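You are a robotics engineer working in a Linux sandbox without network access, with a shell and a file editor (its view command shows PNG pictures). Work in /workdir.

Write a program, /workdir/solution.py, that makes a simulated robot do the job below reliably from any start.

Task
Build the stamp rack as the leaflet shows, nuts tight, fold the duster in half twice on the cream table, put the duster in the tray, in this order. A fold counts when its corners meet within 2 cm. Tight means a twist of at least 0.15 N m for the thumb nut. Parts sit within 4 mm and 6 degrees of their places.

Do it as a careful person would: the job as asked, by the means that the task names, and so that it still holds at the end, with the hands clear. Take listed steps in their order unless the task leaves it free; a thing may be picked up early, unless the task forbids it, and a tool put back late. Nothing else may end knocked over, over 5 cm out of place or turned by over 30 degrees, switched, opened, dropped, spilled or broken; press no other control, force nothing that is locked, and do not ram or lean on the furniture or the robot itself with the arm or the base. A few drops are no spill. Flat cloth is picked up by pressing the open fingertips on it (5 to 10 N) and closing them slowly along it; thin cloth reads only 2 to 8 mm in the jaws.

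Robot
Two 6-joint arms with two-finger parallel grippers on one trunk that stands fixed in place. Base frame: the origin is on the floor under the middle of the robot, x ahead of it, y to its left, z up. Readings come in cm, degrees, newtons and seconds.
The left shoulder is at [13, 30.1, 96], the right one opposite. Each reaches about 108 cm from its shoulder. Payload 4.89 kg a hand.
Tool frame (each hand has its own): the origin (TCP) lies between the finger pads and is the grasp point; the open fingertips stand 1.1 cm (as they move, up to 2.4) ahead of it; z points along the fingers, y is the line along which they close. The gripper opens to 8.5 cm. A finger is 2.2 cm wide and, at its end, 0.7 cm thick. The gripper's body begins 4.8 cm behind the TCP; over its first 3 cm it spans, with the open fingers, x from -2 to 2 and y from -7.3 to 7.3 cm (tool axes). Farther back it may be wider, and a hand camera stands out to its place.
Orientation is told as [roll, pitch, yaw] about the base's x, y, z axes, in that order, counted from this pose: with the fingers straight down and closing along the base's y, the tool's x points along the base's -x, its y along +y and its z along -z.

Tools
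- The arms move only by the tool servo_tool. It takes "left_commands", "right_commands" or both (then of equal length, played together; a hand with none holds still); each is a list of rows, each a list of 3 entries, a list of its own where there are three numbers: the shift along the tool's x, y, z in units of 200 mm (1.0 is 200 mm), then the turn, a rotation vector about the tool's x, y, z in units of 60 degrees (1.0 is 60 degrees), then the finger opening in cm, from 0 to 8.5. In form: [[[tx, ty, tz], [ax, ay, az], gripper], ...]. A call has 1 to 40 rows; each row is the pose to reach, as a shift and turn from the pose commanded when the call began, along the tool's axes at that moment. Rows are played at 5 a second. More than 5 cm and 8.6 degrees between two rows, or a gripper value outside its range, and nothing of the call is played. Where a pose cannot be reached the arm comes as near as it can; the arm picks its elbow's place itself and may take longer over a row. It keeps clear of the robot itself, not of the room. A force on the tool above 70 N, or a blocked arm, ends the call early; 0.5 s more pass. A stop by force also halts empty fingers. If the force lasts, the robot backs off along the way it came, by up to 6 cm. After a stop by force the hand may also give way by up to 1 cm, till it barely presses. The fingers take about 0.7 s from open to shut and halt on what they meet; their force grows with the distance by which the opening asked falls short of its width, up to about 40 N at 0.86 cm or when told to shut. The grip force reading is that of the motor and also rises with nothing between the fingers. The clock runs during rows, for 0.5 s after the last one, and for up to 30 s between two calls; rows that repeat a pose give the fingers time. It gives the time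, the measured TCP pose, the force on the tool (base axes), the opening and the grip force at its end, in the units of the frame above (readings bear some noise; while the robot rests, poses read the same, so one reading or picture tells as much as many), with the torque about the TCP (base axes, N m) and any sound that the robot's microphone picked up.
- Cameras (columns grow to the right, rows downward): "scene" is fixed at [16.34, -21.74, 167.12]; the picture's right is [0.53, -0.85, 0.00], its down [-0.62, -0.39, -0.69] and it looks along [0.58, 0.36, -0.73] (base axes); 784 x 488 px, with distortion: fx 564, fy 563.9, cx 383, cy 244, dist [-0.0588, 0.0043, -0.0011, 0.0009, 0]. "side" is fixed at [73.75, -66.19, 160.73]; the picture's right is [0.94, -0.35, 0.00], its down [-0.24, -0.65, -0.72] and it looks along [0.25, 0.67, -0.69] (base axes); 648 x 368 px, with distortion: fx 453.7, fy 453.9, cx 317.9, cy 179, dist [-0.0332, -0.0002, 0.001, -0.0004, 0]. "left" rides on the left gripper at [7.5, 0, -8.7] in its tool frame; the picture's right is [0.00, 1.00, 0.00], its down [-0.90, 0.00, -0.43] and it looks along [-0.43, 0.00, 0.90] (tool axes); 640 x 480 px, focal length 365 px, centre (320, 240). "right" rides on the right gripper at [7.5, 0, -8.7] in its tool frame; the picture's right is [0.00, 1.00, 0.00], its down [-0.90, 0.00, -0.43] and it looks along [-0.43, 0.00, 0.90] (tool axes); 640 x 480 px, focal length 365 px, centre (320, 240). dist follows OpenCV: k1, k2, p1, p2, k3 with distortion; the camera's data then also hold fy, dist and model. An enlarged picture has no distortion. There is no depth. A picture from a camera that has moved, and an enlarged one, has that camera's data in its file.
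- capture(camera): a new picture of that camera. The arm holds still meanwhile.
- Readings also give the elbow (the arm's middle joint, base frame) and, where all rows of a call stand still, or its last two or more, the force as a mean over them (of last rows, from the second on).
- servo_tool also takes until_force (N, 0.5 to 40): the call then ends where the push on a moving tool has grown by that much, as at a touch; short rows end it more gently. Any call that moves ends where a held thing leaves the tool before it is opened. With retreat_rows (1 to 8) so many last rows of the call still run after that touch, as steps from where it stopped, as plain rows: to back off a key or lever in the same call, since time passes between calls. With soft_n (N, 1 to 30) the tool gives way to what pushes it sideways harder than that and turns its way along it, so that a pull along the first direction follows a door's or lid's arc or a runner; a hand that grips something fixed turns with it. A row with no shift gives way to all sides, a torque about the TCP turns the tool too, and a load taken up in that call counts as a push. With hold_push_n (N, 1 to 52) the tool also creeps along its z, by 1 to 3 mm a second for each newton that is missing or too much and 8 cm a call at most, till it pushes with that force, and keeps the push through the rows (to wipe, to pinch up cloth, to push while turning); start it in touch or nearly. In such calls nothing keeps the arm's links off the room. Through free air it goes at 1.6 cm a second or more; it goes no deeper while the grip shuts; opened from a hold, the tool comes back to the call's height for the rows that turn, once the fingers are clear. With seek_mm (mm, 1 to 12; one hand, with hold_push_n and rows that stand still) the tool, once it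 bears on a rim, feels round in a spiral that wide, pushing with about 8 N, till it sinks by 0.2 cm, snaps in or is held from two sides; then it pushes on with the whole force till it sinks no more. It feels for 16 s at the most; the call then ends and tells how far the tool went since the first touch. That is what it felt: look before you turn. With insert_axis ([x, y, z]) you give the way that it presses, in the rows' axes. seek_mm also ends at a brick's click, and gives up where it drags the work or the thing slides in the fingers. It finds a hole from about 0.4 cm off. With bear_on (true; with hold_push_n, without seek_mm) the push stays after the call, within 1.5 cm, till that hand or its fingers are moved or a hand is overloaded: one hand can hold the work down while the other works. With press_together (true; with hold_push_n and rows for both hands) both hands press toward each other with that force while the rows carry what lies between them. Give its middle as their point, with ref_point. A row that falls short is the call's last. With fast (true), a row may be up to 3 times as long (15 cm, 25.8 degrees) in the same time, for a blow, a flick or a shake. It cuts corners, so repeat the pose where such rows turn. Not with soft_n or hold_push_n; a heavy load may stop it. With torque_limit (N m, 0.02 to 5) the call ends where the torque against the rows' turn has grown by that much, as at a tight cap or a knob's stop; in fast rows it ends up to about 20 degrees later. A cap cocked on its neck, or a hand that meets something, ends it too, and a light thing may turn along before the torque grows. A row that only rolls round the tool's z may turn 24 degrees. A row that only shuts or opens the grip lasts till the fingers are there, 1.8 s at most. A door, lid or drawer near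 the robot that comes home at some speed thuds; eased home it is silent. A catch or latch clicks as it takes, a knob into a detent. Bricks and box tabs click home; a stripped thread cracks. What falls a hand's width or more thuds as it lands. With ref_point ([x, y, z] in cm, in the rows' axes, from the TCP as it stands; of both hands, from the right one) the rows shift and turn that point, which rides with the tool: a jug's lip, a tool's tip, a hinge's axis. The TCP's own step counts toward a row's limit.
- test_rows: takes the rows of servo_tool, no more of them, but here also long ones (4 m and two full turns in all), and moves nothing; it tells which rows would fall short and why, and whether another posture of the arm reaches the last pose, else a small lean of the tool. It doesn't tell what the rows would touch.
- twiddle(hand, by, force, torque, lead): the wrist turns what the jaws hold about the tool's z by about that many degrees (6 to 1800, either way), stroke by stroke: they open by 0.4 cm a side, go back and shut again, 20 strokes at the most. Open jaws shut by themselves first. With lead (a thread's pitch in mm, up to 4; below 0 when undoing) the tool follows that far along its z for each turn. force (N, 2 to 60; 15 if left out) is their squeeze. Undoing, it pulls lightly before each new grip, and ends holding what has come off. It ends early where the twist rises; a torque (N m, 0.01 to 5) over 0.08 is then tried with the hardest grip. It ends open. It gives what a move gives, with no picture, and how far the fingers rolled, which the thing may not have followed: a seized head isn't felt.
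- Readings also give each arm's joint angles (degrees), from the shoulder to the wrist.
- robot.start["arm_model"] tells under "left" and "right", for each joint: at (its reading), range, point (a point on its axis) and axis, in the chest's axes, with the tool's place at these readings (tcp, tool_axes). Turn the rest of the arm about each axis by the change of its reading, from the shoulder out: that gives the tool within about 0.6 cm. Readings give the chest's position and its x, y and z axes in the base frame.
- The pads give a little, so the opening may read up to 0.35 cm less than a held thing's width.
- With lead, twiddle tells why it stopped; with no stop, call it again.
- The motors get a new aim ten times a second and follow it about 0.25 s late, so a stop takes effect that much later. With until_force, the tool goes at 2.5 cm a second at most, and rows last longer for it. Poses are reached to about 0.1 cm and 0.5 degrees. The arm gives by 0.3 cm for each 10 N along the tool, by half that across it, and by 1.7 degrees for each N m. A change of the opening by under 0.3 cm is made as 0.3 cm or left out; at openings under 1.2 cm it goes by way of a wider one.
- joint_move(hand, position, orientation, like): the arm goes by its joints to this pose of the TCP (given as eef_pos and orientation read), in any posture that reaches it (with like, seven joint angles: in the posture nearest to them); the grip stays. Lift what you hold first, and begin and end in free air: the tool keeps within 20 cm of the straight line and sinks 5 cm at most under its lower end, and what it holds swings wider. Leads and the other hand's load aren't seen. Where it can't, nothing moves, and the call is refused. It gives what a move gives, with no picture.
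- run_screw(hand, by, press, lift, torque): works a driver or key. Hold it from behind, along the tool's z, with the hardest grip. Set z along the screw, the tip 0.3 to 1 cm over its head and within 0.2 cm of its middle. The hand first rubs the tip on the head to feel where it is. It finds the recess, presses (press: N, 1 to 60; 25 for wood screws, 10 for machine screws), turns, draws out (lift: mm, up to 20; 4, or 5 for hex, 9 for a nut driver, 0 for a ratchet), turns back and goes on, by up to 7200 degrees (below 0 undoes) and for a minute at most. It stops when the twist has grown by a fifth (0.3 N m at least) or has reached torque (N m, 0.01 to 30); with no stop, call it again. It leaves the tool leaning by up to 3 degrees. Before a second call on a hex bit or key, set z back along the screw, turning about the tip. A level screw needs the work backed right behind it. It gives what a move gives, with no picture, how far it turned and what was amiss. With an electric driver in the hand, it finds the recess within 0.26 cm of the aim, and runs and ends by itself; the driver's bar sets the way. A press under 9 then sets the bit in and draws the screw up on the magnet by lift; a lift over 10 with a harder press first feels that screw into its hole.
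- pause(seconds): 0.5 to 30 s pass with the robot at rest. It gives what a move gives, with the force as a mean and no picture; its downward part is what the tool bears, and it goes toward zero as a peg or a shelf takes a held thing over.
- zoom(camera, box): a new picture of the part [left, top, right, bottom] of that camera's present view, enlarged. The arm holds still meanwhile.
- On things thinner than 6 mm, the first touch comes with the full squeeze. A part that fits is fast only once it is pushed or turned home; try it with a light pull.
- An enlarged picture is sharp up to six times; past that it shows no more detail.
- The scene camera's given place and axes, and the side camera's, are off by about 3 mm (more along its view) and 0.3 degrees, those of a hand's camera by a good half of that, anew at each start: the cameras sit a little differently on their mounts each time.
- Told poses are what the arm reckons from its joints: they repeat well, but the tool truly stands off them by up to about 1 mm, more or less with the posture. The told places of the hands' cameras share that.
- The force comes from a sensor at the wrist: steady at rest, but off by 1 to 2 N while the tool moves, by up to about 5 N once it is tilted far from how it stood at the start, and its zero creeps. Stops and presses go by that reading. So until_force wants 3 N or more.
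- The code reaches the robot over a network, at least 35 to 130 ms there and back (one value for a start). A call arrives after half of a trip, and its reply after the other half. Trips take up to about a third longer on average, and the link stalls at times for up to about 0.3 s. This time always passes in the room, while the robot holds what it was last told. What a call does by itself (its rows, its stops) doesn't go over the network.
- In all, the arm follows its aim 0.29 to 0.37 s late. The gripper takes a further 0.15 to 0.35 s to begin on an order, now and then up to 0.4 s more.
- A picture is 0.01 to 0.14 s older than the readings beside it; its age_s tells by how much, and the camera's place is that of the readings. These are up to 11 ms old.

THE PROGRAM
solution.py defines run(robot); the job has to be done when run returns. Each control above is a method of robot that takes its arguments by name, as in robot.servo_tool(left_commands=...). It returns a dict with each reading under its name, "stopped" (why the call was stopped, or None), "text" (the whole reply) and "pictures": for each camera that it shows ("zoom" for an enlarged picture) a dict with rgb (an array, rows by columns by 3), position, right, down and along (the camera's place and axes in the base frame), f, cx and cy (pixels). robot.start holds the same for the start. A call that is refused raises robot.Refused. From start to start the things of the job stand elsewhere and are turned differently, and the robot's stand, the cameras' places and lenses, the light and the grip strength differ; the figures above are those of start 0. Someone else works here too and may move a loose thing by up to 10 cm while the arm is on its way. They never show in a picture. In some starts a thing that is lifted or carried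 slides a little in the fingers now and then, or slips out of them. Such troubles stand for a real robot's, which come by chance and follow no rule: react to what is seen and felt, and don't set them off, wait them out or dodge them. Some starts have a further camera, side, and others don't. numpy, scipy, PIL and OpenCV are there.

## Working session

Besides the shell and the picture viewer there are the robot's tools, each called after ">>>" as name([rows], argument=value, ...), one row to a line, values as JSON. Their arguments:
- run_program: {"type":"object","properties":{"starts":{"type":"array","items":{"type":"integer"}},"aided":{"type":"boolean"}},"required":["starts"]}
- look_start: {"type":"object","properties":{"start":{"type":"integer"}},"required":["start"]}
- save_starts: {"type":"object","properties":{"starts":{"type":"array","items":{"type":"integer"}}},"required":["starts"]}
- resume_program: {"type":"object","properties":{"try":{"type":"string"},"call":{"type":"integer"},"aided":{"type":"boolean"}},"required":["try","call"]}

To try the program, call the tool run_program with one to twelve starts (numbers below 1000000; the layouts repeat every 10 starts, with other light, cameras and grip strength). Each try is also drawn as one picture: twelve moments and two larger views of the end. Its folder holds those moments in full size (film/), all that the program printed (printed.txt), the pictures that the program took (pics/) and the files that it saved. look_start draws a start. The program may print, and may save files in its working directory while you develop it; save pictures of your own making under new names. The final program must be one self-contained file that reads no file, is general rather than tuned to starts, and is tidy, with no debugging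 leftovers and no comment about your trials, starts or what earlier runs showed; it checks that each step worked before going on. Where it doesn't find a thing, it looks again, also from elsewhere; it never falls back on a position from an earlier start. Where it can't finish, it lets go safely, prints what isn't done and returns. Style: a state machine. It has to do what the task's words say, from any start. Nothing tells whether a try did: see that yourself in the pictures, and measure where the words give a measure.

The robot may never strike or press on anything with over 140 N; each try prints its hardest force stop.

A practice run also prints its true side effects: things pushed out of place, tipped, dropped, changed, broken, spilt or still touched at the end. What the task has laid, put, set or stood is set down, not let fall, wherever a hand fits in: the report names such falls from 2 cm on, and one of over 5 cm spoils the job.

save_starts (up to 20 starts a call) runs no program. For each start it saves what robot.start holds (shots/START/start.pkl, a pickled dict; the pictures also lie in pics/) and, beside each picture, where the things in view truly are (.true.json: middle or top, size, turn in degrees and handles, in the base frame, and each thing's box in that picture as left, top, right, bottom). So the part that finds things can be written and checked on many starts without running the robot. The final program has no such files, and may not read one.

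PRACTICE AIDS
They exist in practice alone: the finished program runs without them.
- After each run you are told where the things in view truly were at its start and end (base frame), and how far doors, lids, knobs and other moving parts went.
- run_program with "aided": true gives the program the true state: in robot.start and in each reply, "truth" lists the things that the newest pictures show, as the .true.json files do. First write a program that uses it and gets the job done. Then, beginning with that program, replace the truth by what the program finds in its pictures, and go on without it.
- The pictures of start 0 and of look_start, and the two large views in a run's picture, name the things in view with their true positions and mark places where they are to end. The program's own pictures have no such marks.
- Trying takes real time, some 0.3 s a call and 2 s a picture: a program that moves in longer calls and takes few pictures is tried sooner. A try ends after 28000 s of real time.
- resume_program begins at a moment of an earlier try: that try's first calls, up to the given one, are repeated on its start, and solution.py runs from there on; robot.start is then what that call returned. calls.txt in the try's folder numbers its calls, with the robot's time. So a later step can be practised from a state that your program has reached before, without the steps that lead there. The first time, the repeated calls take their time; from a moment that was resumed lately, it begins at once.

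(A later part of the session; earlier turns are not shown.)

View /workdir/tmp/a.png

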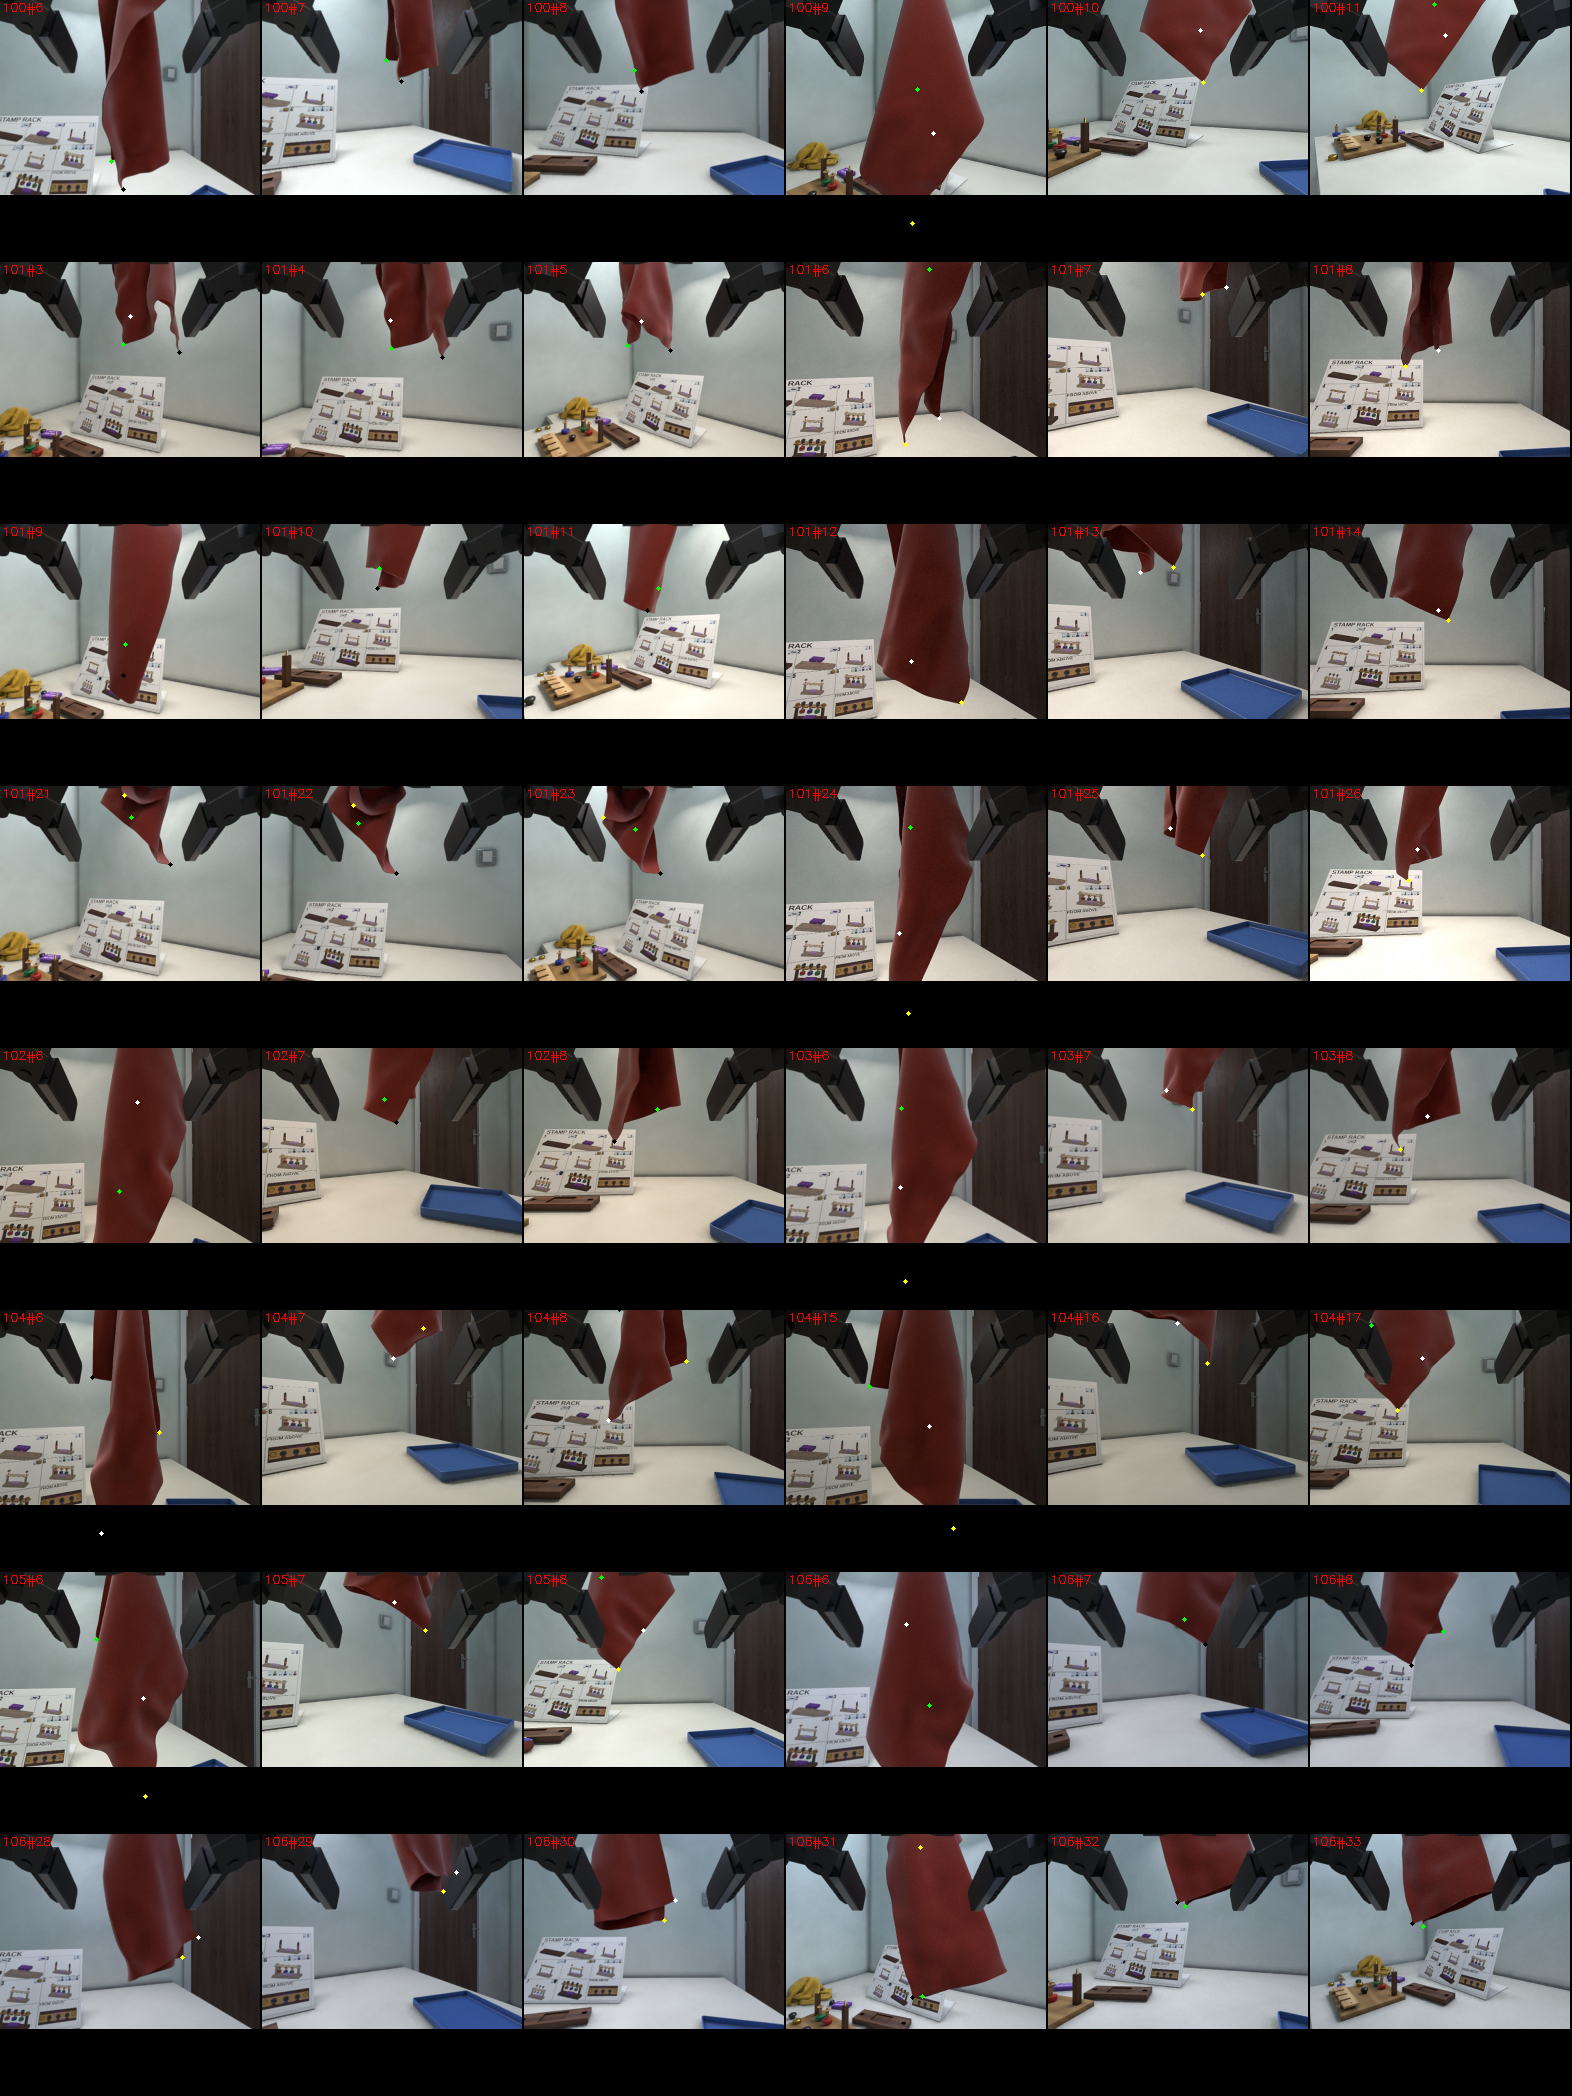

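```bash
cd /workdir; wc -l src/*; cat src/80_cloth.py
```

```text
    28 src/00_head.py
   109 src/10_geom.py
   196 src/15_shapes.py
   276 src/20_arm.py
   258 src/30_vision.py
   202 src/40_bench.py
   296 src/50_plan.py
   266 src/60_handling.py
   330 src/70_rack.py
   121 src/75_outline.py
   304 src/80_cloth.py
   236 src/85_fold.py
   178 src/90_job.py
  2800 total
# ---------------------------------------------------------------- handling cloth

LONG, SHORT, LAYER = 35.4, 24.3, 0.12
GATHER = 5.0


class Pinch(namedtuple("Pinch", "mark offset inward spins")):
    """Where and how to pinch up cloth.

    mark: a tip of the outline; offset: from there to the middle between the open fingertips; inward: the direction
    toward the rest of the cloth; spins: the yaws that the hand may take, counted from that direction.
    """

    @property
    def point(self):
        return self.mark + self.offset

    @property
    def scoops(self):
        """Whether the outer finger pushes the cloth's edge up against the inner one, which stays where it is."""
        return self.spins == ACROSS

    def drift(self, closing):
        """How the hand moves while the fingers close by so much."""
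        return self.inward * closing / 2 * self.scoops


def tip_pinch(tip):
    return Pinch(tip.point, 3.2 * tip.inward, tip.inward, (0, 180))


def corner_pinch(tip):
    return Pinch(tip.point, 0.5 * tip.inward, tip.inward, ACROSS)


def tips_at(point, yaw=0.0, lean=0.0, toward=0.0):
    """Like hand_pose, with the shut fingertips at the point."""
    return hand_pose(point, yaw, lean, toward) @ pose(-Z * fingertip(0))


class ClothHandler:
    """Finds, grips, shakes and lays down the duster with both hands."""

    def __init__(self, rig, bench):
        self.rig, self.bench = rig, bench
        self.left, self.right = self.arms = rig.left, rig.right
        self.tray = Part("tray", "blue")
        self.front = None
        # For each hand that holds the duster, its yaw while the duster hangs between the two.
        self.holding = {}

    @property
    def lane(self):
        """The right and left end of the free stretch of table between the tray and the board."""
        left = self.bench.board.cloud[:, 1].min()
        return max(left - 46, -999 if self.tray.pose is None else self.tray.cloud[:, 1].max()), left

    @property
    def span(self):
        """The distance between the fingertips of the two hands."""
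        return norm(self.left.tip - self.right.tip)

    def side(self, arm):
        return 1 if arm is self.left else -1

    def other(self, arm):
        return self.right if arm is self.left else self.left

    def travel(self, goals, opening):
        """Take empty hands to their poses, over the rack's height; an idle hand gets out of the way."""
        ways = {}
        for arm in filter(lambda arm: arm not in self.holding, self.arms):
            y = self.lane[1] + 8 if arm is self.left else self.lane[0] - 20
            goal = goals.get(arm, hand_pose((self.front - 1, y, TABLE + 24)))
            height = max(min(arm.aim[2, 3], goal[2, 3]), TABLE + 18)
            ends = [shifted(end, Z * max(height - end[2, 3], 0)) for end in (arm.aim, goal)]
            far = norm((goal[:3, 3] - arm.aim[:3, 3])[:2]) > 6
            ways[arm] = [arm.drawn_in(frame) for frame in (ends if far else [arm.aim, goal]) + [goal]]
        self.rig.follow(self.rig.together(ways, 4.5, opening, rest=1))

    def carry(self, ways, step=3.0, rest=1):
        """Take the hands through their poses and check that they still hold the duster."""
        try:
            self.rig.follow(self.rig.together(ways, step, rest=rest))
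        finally:
            self.note("carry", *[f"{arm.side} {arm.opening} {arm.force}" for arm in self.holding], "")  #DEV
            self.check_hold()

    def check_hold(self):
        held = {arm: yaw for arm, yaw in self.holding.items() if arm.opening > 0.4 * LAYER}
        if len(held) < len(self.holding):
            self.holding = held
            raise Slipped("the duster is not in the fingers")

    def outline(self, view, z=TABLE + 0.2):
        rack = [part for part in self.bench.known() if part.colour in ("walnut", "red")]
        try:  #DEV
            outline = None; outline = Outline(view, "red", z, rack)  #DEV
        finally:  #DEV
            self.draw(view, outline)  #DEV
        return Outline(view, "red", z, rack)

    def look_down(self, arm, x, y, height):
        """A picture from above a place, which is so far beyond the table's front edge."""
        self.travel({arm: hand_pose((self.front + x, y, TABLE + height))}, WIDE)
        return self.rig.look(arm)

    def find_front(self):
        """Measure where the table's front edge is."""
        self.front, y = self.bench.limits[0][0], np.mean(self.lane)
        self.front = table_edge(self.look_down(self.left, 6, y, 30), (self.front, y))
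        self.note("front", self.front)  #DEV

    def find_tray(self, attempt=0):
        y = self.bench.board.middle[1] - 70 + (0, -12, 12)[attempt % 3]
        self.update_tray(self.look_down(self.right, 16, y, 44), level((self.front + 20, y, TABLE)), 0.6)

    def update_tray(self, view, guess, share):
        """Find the tray in a view that shows at least some share of it. Returns how far it is from the guess."""
        frame, shown = find_square(view, "blue", TRAY_SIDE, shifted(guess, TRAY_RIM * Z), 20)
        self.note("tray", frame[:3, 3], bearing(frame[:3, 0]), shown); self.draw(view, None)  #DEV
        if shown < share:
            raise Setback("the tray is not in sight")
        self.tray.pose = shifted(frame, -TRAY_RIM * Z)
        self.bench.fixtures = [self.tray]
        return norm(apply(self.tray.pose, self.tray.shape.hull) - apply(guess, self.tray.shape.hull)).max()

    def pinch_pose(self, arm, pinch):
        """The cost and the pose of the hand that makes a pinch most easily, or None."""
        pressing = [pinch.inward] if pinch.scoops else [cross(Z, pinch.inward), cross(pinch.inward, Z)]
        if min(pinch.point[0] + GATHER / 2 * finger[0] for finger in pressing) < self.front + 0.5:
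            return None
        planner, space, options, inward = Planner(self.bench, arm), Space(self.bench), [], bearing(pinch.inward)
        for spin, slant in itertools.product(pinch.spins, (0, 12, -12, 24, -24, 36, -36)):
            frame = hand_pose(pinch.point, inward + spin, 1.3 * pinch.scoops, inward) @ pose(0, turn(Y * slant))
            frame = frame @ pose((0.75 * np.sign(slant), 0, -fingertip(GATHER)))
            way = [shifted(frame, by) for by in (0.6 * Z, 0.6 * Z + pinch.drift(GATHER), 7 * Z)]
            strains = [planner.strain(at) for at in way]
            if None not in strains and all(space.admits_hand(arm, at, GATHER, 0.5) for at in way):
                options.append((max(strains) + abs(slant) / 2, frame))
        return min(options, key=lambda option: option[0], default=None)

    def pinch_poses(self, pinches):
        options = {arm: self.pinch_pose(arm, pinch) for arm, pinch in pinches.items()}
        if None in options.values():
            raise Setback("the hand cannot get at the duster there")
        return {arm: frame for arm, (_, frame) in options.items()}

    def pinch(self, pinches):
        """Press the open fingertips on the cloth and close them slowly along it."""
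        frames = self.pinch_poses(pinches)
        self.carry({arm: [shifted(frame, 1.5 * Z)] for arm, frame in frames.items()}, 2.5, 0)
        self.rig.play(self.rig.together({arm: [shifted(frame, -0.2 * Z)] for arm, frame in frames.items()}, 0.45),
                      until_force=6)
        self.note("touch", *[f"{arm.side} {arm.force} {arm.torque} {arm.position - frames[arm][:3, 3]} {lean_and_yaw(arm.pose)[0]}" for arm in pinches])  #DEV
        for _ in range(4):
            tracks = {}
            for arm, pinch in pinches.items():
                first = min(arm.opening, GATHER)
                gaps = [first] * 5 + list(np.linspace(first, min(first, 0.9), 11)) + [0.0]
                tracks[arm] = [(shifted(arm.aim, pinch.drift(first - gap))
                                @ pose(Z * (fingertip(first) - fingertip(gap))), order)
                               for gap, order in zip(gaps, gaps[1:] + [0.0])]
            if not self.rig.play(tracks, hold_push_n=8):
                break
        self.note("pinched", *[f"{arm.side} {arm.opening} {arm.force} {arm.position} {norm(lean_and_yaw(arm.aim)[0]):.0f}" for arm in pinches])  #DEV
        for arm, pinch in pinches.items():
            spin = wrap(lean_and_yaw(arm.aim)[1] - bearing(pinch.inward))
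            self.holding[arm] = spin if pinch.scoops else spin - 90 * self.side(arm)
        self.carry({arm: [shifted(arm.aim, 2.0 * Z + 0.6 * pinch.inward)] for arm, pinch in pinches.items()}, 1.0)

    def take(self, pinches, within=3.0):
        """Go to the pinches, set them right by a look from close by, and make them."""
        height = max(7.0, *(norm(pinch.offset) - 3 for pinch in pinches.values()))
        self.travel({arm: shifted(frame, height * Z) for arm, frame in self.pinch_poses(pinches).items()}, GATHER)
        self.pinch({arm: pinch._replace(mark=self.outline(self.rig.look(arm)).tip_near(pinch.mark, within).point)
                    for arm, pinch in pinches.items()})

    def clamp(self, arm, y, yaw, layers):
        """Grip the layers that stick out over the table's front edge, with one finger under them.

        The hand points as nearly straight ahead as the arm's length allows. Returns that bearing.
        """
        for toward in range(0, 40, 5):
            shut = tips_at((self.front - 0.2 - toward / 55, y, TABLE + 0.1), yaw + toward, 55, toward)
            if arm.reaches(shut, 1.5):
                break
        ahead, gaps = heading(toward), (7, 6, 5, 4, 3, 2, 1.2, 0, 0, 0)
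        frames = [shifted(shut @ pose(Z * (fingertip(0) - fingertip(gap))), ahead * 0.287 * gap) for gap in gaps]
        self.rig.move(arm, [shifted(shut, (-10, -14, 8))], 4.5, gaps[0])
        self.carry({arm: [shifted(frames[0], -7 * ahead - Z), frames[0]]})
        self.draw(self.rig.look(arm), None)  #DEV
        self.rig.play({arm: zip(frames, gaps[1:] + (0,))})
        self.note("clamped", toward, arm.opening, arm.force); self.draw(self.rig.look(arm), None)  #DEV
        self.holding[arm] = yaw
        self.check_hold()
        if arm.opening < (layers - 0.6) * LAYER:
            raise Setback("the duster's corners do not all lie together")
        return toward

    def catch(self, arm):
        """Take the lowest tip of the duster while it hangs from the other hand. Returns whether the fingers got it."""
        tip, views = at_height(self.other(arm).tip, TABLE + 36), []
        toward = arm.outward(tip) + 8 * self.side(arm)
        for yaw in (toward, toward - 15, toward + 15):
            eye = at_height(tip - 24 * heading(yaw), max(tip[2] - 2, TABLE + 14))
            self.travel({arm: hand_pose(eye, yaw, 65, yaw) @ pose(-CAMERA)}, WIDE)
            self.check_hold()
            views.append(self.rig.look(arm))
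            self.draw(views[-1], None)  #DEV
            tip = lowest_point(views[1:] or views, "red", tip)
        way = [hand_pose(tip + 1.4 * Z - back * heading(toward), toward, 80, toward) for back in (9.0, 0.5)]
        if not all(arm.reaches(frame) and Space(self.bench).admits_hand(arm, frame, WIDE, 0.5) for frame in way):
            raise Setback("the hand cannot get at the duster's lowest tip")
        self.carry({arm: way}, 2.5, 2)
        self.rig.set_grip(arm, 0.0)
        self.note("caught", arm.opening, self.span)  #DEV
        if arm.opening < 0.4 * LAYER:
            self.rig.move(arm, way[:1], grip=WIDE)
            return False
        self.holding[arm] = -90 * self.side(arm)
        return True

    def let_go(self, *arms):
        """Open these hands, or all that hold the duster, and draw them back."""
        arms = arms or list(self.holding)
        self.holding = {arm: yaw for arm, yaw in self.holding.items() if arm not in arms}
        self.rig.play({arm: [(arm.aim, gap) for gap in (1.3, 1.5, 2.9, 4.4, 5.8, 5.8)] for arm in arms})
        self.carry({arm: [arm.drawn_in(arm.aim @ pose(-6 * Z))] for arm in arms}, 2.0, 0)

    def slip_off(self, arm, opening, *shifts):
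        """Open a hand a little and draw it off the cloth's edge."""
        del self.holding[arm]
        self.rig.set_grip(arm, opening)
        self.carry({arm: [arm.drawn_in(shifted(arm.aim, shift)) for shift in shifts]}, 1.5, 0)

    def reaching(self, arm, point, yaw=None, spare=1.0):
        """The pose with the shut fingertips at a point, leant outward no more than the arm's length demands."""
        yaw = self.holding[arm] if yaw is None else yaw
        for lean, twist in itertools.product(range(0, 80, 5), (0, 15, -15)):
            frame = tips_at(point, yaw + twist, lean, arm.outward(point))
            if arm.reaches(frame, spare):
                break
        return frame

    def shake(self, arm):
        """Swing a hand to and fro, so that folds fall out of what hangs from it."""
        shifts = (7, 7, -7, -7) * 3 + (0,) * 4
        self.rig.play({arm: [(shifted(arm.aim, shift * Y), 0.0) for shift in shifts]}, fast=True)

    def abreast(self, x, height, span):
        """The poses of both hands side by side over the lane, so far beyond the table's front edge."""
        y = min(np.mean(self.lane), self.lane[1] - span / 2 - 3)
        return {arm: self.reaching(arm, (self.front + x, y + self.side(arm) * span / 2, TABLE + height))
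                for arm in self.arms}

    def carry_both(self, stages, step=3.0, rest=1):
        self.carry({arm: [stage[arm] for stage in stages] for arm in self.arms}, step, rest)

    def stretch(self, height, widest):
        """Lift the duster between both hands and draw it just taut. Returns the hands' distance."""
        raised = {arm: arm.drawn_in(shifted(arm.aim, Z * max(TABLE + 10 - arm.tip[2], 0))) for arm in self.arms}
        self.carry_both([raised, self.abreast(15, height, max(self.span - 2.5, 21))], 4.0)
        apart = {arm: [frame] for arm, frame in self.abreast(15, height, widest).items()}
        self.rig.play(self.rig.together(apart, 0.25), until_force=4)
        self.check_hold()
        pull = max(self.right.force[1] - self.left.force[1], 0) / 2
        span = self.span - min(pull / 6, 1.5)
        self.note("taut", self.span, pull, span)  #DEV
        self.carry_both([self.abreast(15, height, span - 0.6)], rest=0)
        return span

    def draw_on(self, span, farthest):
        """Draw what hangs between the hands over the table's front edge, which wipes it smooth, and lay it down.

        The hands go so many cm beyond the edge, or as far as the rack and the tray leave room for them.
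        """
        space = Space(self.bench)
        for last, low in itertools.product(np.arange(farthest, min(farthest - 0.1, 15), -0.5), (1.2, 2.8)):
            if all(space.admits_hand(arm, shifted(frame, up * Z), GATHER + 0.8, 0.7) for up in (0, 3, 6)
                   for arm, frame in self.abreast(last, low, span).items()):
                break
        else:
            raise Setback("there is no room to lay the duster down")
        self.note("last", last, low)  #DEV
        way = (-11, self.left.tip[2] - TABLE - 1), (-11, 13), (-5.5, 7), (last - 5, 4), (last, low)
        stages = [self.abreast(x, height, span) for x, height in way]
        self.carry_both(stages[:3], 3.5, 0)
        self.carry_both(stages[3:], 2.0)

    def set_down(self):
        """Lift whatever the hands hold, lay it on the lane well clear of the table's edge, and let go."""
        if len(self.holding) > 1:
            self.let_go(self.right)
        self.travel({}, WIDE)
        for arm in list(self.holding):
            way = [(self.front + x, np.mean(self.lane), TABLE + z) for x, z in ((14, 44), (16, 20), (24, 3))]
            raised = at_height(arm.tip, max(arm.tip[2], TABLE + 12))
            self.carry({arm: [self.reaching(arm, point) for point in [raised, *way]]})
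            self.let_go()

    def note(self, *a): pass  #DEV
    def draw(self, *a): pass  #DEV
    def probe(self, *a): pass  #DEV
```

```bash
cd /workdir; cat src/85_fold.py
```

```text
# ---------------------------------------------------------------- the duster

# How far the folded duster's corners stick out over the table's edge, at its left and at its right end: enough for a
# finger to get under them, too little for them to droop.
OVERHANG = 1.7, 1.3


def long_edge(outline):
    """The two corners of the near long edge, if that shows clearly."""
    def flaws(pair):
        a, b = pair
        return (outline.bend(a, b)[1] + abs(norm(a.point - b.point) - LONG)
                + sum(abs(tip.angle - 90) + abs(tip.sharpness - 80) for tip in pair) / 30)

    pairs = [(a, b) for a, b in outline.corner_pairs(31, LONG + 1.5)
             if outline.bend(a, b)[1] < 4.5 and outline.across(a, b)[0] > 0.6 and outline.area > 0.58 * LONG * SHORT]
    return min(pairs, key=flaws, default=None)


def flat_depth(outline):
    """How far from its near long edge the duster lies quite flat and in one layer."""
    edge = long_edge(outline)
    if edge is None or outline.area < 0.9 * LONG * SHORT:
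        return 0.0
    a, b = edge
    if norm(a.point - b.point) < LONG - 1.3 or outline.bend(a, b)[1] > 1.5:
        return 0.0
    for reach in np.arange(0, SHORT, 0.5):
        if max(abs(outline.depth(tip.point + reach * outline.across(a, b))) for tip in edge) > 1.6:
            return reach
    return SHORT


def check_size(outline, length, width, slack):
    """It is a setback unless the outline is a full rectangle of about this size."""
    if (max(abs(outline.length - length), abs(outline.width - width)) > slack
            or outline.area < (length - slack / 2) * (width - slack / 2)):
        raise Setback(f"the folded duster is out of shape ({outline.length:.1f} by {outline.width:.1f} cm)")


class Folder(ClothHandler):
    """Spreads the duster out, folds it twice and lays it in the tray."""

    def __init__(self, rig, bench):
        super().__init__(rig, bench)
        self.tried = []
        self.doubled = False

    def survey(self, attempt=0):
        """The whole outline of the duster on the table; the hand looks from several places if it has to."""
        lookouts = [(18, 0), (26, 0), (8, 0), (18, -20), (18, 20)]
        for x, y in lookouts[attempt % 2:]:
            try:
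                outline = self.outline(self.look_down(self.left, x, np.mean(self.lane) + y, 46))
            except Setback:
                continue
            if outline.free.mean() > 0.98:
                return outline
        raise Setback("the duster is not in sight")

    def easiest_pinch(self, outline):
        """The pinch at the tip that is most like a corner and handy for the left hand.

        Tips that failed before come last. A duster that is still folded is scooped up by its top layer.
        """
        options = []
        for tip in outline.tips:
            pinch = corner_pinch(tip) if self.doubled else tip_pinch(tip)
            option = self.pinch_pose(self.left, pinch)
            if option:
                cost = 5 * tip.point[0] * self.doubled + 100 * sum(norm(tip.point - point) < 3 for point in self.tried)
                options.append((cost + option[0] / 5 + abs(tip.angle - 100) + abs(tip.sharpness - 73), pinch))
        if not options:
            self.doubled = False
            raise Setback("the hand cannot get at any tip of the duster")
        return min(options, key=lambda option: option[0])[1]

    def pick_up(self, pinch):
        """Lift the duster off the table by a tip, with the left hand."""
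        arm = self.left
        self.tried.append(pinch.mark)
        self.take({arm: pinch}, 4.0)
        self.tried, self.doubled = [], False
        start = at_height(arm.position, TABLE + 22) - 6 * heading(arm.outward(arm.position))
        self.carry({arm: [self.reaching(arm, start, lean_and_yaw(arm.aim)[1], 5.0)]}, 4.0, 0)

    def dangle(self, arm):
        """Let the duster hang clear of the table from one hand."""
        self.carry({arm: [self.reaching(arm, (self.front + 14, self.lane[1] - 30, TABLE + 57), spare=5.0)]}, 4.0)
        self.probe()  #DEV

    def hand_over(self, giver):
        """Bring the upper hand down beside the lower one and let the duster swing over to that."""
        point = self.other(giver).tip + max(self.span, 20) * (0.75 * self.side(giver) * Y + 0.45 * Z)
        self.carry({giver: [self.reaching(giver, point)]}, 4.0, 0)
        self.let_go(giver)

    def lay_by_diagonal(self):
        """Lay the duster down doubled between two opposite corners, with its other two corners as peaks."""
        self.draw_on(self.stretch(29, 42) - 0.3, 23)
        self.let_go(self.right)

    def upper_peak(self):
        """The free corner of the doubled duster's upper layer, and whether a long edge joins it to the left hand."""
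        outline = self.outline(self.look_down(self.right, 12, np.mean(self.lane) - 14, 46))
        pairs = [(a, b) for a, b in outline.corner_pairs(7, 25, 145) if max(a.point[0], b.point[0]) < self.front + 14]
        if not pairs:
            raise Setback("the doubled duster does not show its two free corners")
        peaks = min(pairs, key=lambda pair: sum(tip.point[0] for tip in pair))
        notch = outline.bend(*peaks)[0]
        view = self.rig.look_at(self.right, [notch + 3 * X], 8.0)
        left, right = (hem_strength(view, notch, notch - tip.point) for tip in peaks)
        self.note("hems", 1000 * left, 1000 * right); self.draw(view, None)  #DEV
        return peaks[int(right > left)], right > left

    def edge_pinches(self, outline):
        """Pinches at both corners of the near long edge, if that shows and the hands can get at it."""
        pinches = dict(zip(self.arms, map(corner_pinch, long_edge(outline) or ())))
        return pinches if all(self.pinch_pose(*entry) for entry in pinches.items()) else {}

    def lay_open(self, pinches):
        """Take hold of a long edge by its corners, hang the duster by it and lay it down."""
        self.take(pinches)
        self.draw_on(self.stretch(33, 35), 26)
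        self.let_go()

    def smooth_corners(self, outline):
        """Wipe the two corners that were pinched from within outward, and press them flat."""
        a, b = long_edge(outline)
        across, presses = outline.across(a, b), {}
        for arm, tip, other in ((self.left, a, b), (self.right, b, a)):
            inward = unit(unit(other.point - tip.point) - across)
            option = self.pinch_pose(arm, Pinch(tip.point + SHORT * across, 3.7 * inward, inward, ACROSS))
            if option:
                presses[arm] = option[1], inward
        if not presses:
            return

        def way(*stages):
            return {arm: [shifted(frame, back * inward + height * Z) for back, height in stages]
                    for arm, (frame, inward) in presses.items()}

        self.travel({arm: frames[0] for arm, frames in way((4, 5)).items()}, GATHER)
        self.carry(way((4, 0.5), (0, 0.35)), 1.0)
        self.rig.play({arm: [(arm.aim, GATHER)] * 12 for arm in presses}, hold_push_n=8)
        self.note("pressed", *[f"{arm.side} {arm.force} {arm.position}" for arm in presses])  #DEV
        self.carry(way((0, 5)))

    def fold_lengthwise(self, outline):
        """Lift the open duster by the middles of its short edges, so that it hangs doubled, and lay it down so.

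        The left hand keeps hold of its end of the crease.
        """
        a, b = long_edge(outline)
        across, pinches = outline.across(a, b), {}
        for arm, tip, other, spins in ((self.left, a, b, (0,)), (self.right, b, a, (0, 180))):
            inward, inset = unit(other.point - tip.point), 1.8 - outline.depth(tip.point + SHORT / 2 * across)
            pinches[arm] = Pinch(tip.point, SHORT / 2 * across + inset * inward, inward, spins)
        self.take(pinches, 2.0)
        self.doubled = True
        self.draw_on(self.stretch(19, 34), SHORT / 2 - 1.85 - OVERHANG[0])
        self.carry({self.right: [shifted(self.right.aim, (OVERHANG[0] - OVERHANG[1] + 0.4) * X)]})
        self.let_go(self.right)

    def ends(self, outline):
        """The near right and the near left corner of the folded duster."""
        near = outline.points[outline.points[:, 0] < outline.points[:, 0].min() + 3.5]
        ends = [near[np.abs(near[:, 1] - y) < 3] for y in (near[:, 1].min(), near[:, 1].max())]
        return ends[0].min(0), np.where(Y, ends[1].max(0), ends[1].min(0))

    def look_at_strip(self):
        outline = self.outline(self.look_down(self.right, 6, self.left.tip[1] - 27, 32))
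        self.report("strip", outline)  #DEV
        self.note("ends", np.array(self.ends(outline))[:, 0] - self.front)  #DEV
        check_size(outline, LONG + 0.3, SHORT / 2, 1.8)
        return self.ends(outline)

    def fold_across(self, right_end, left_end):
        """Turn the strip's left end over onto its right end, by the crease and by the two corners."""
        left, right = self.arms
        toward = self.clamp(right, left_end[1] - 1.6, 90, 2)
        starts = {arm: at_height(arm.tip, TABLE + 1.5) for arm in self.arms}
        shifts = {arm: right_end - left_end + (0.5 * (arm is right), 2 * (left_end[1] - arm.tip[1]) + 0.4, 0.3)
                  for arm in self.arms}
        yaw, stages = lean_and_yaw(left.aim)[1], []
        for share, height, lean, angle in ((0.03, 3, 0, 15), (0.15, 6, 10, 55), (0.37, 8, 20, 110),
                                           (0.6, 7, 20, 150), (0.85, 3, 20, 175), (1, 0, 20, 180)):
            points = {arm: starts[arm] + share * shifts[arm] + height * Z for arm in self.arms}
            ahead = toward * (1 - angle / 90)
            stages.append({left: tips_at(points[left], yaw + angle, -lean),
                           right: tips_at(points[right], ahead + 90 - angle, 55, ahead)})
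        self.carry_both(stages[:-1], 1.5, 1)
        self.draw(self.rig.look(left), None)  #DEV
        self.carry_both(stages[-1:], 1.5, 2)
        self.draw(self.rig.look(left), None)  #DEV
        self.slip_off(right, 1.7, (-4, 0, 0), (-8, 0, 4))
        self.slip_off(left, 2.0, (3, 0, 0.3), (4, 0, 6))

    def look_at_packet(self):
        outline = self.outline(self.look_down(self.left, 8, self.left.tip[1] + 7, 18), TABLE + 0.5)
        self.report("packet", outline)  #DEV
        check_size(outline, LONG / 2, SHORT / 2 + 0.2, 1.6)
        return self.ends(outline)

    def over_tray(self, back, height, lean):
        """The right hand's pose on the line along which it lays the folded duster in the tray."""
        toward = wrap(self.tray.yaw - 15, 90) + 15
        point = apply(level(self.tray.pose[:3, 3], toward), (0.0, -6.4, height) + back * heading(55))
        return self.right.drawn_in(tips_at(point, toward - 90, lean, toward))

    def put_in_tray(self, right_end):
        """Take the folded duster by its four corners, so that they stay together, and lay it in the tray."""
        arm = self.right
        self.find_tray()
        self.clamp(arm, right_end[1] + 1.8, -90, 4)
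        self.carry({arm: [tips_at(arm.tip + (4, 5, 10), -90, 40), tips_at(arm.tip + (8, 5, 24), -90, 25)]}, 2.0, 0)
        for _ in range(4):
            self.carry({arm: [self.over_tray(19, 25, 25)]}, 2.5, 2)
            if self.update_tray(self.rig.look(arm), self.tray.pose, 0.02) < 2.5:
                break
        self.carry({arm: [self.over_tray(*stage) for stage in ((19, 20, 25), (13.5, 14, 30), (6, 8, 38), (0, 2.7, 42))]},
                   1.5)
        self.draw(self.rig.look(arm), None)  #DEV
        self.slip_off(arm, 3.0, -8 * arm.aim[:3, 2])

    def look_in_tray(self):
        x, y = self.tray.middle[:2]
        view = self.look_down(self.right, x - self.front, y, 32)
        self.update_tray(view, self.tray.pose, 0.1)
        outline = self.outline(view, TABLE + 0.9)
        self.report("tray", outline)  #DEV
        if np.abs(apply(inverse(self.tray.pose), outline.points)[:, :2]).max() > TRAY_SIDE / 2 + 1.5:
            raise Setback("the duster hangs over the tray's rim")
        check_size(outline, LONG / 2, SHORT / 2 + 0.2, 2.4)

    def report(self, *a): pass  #DEV
```

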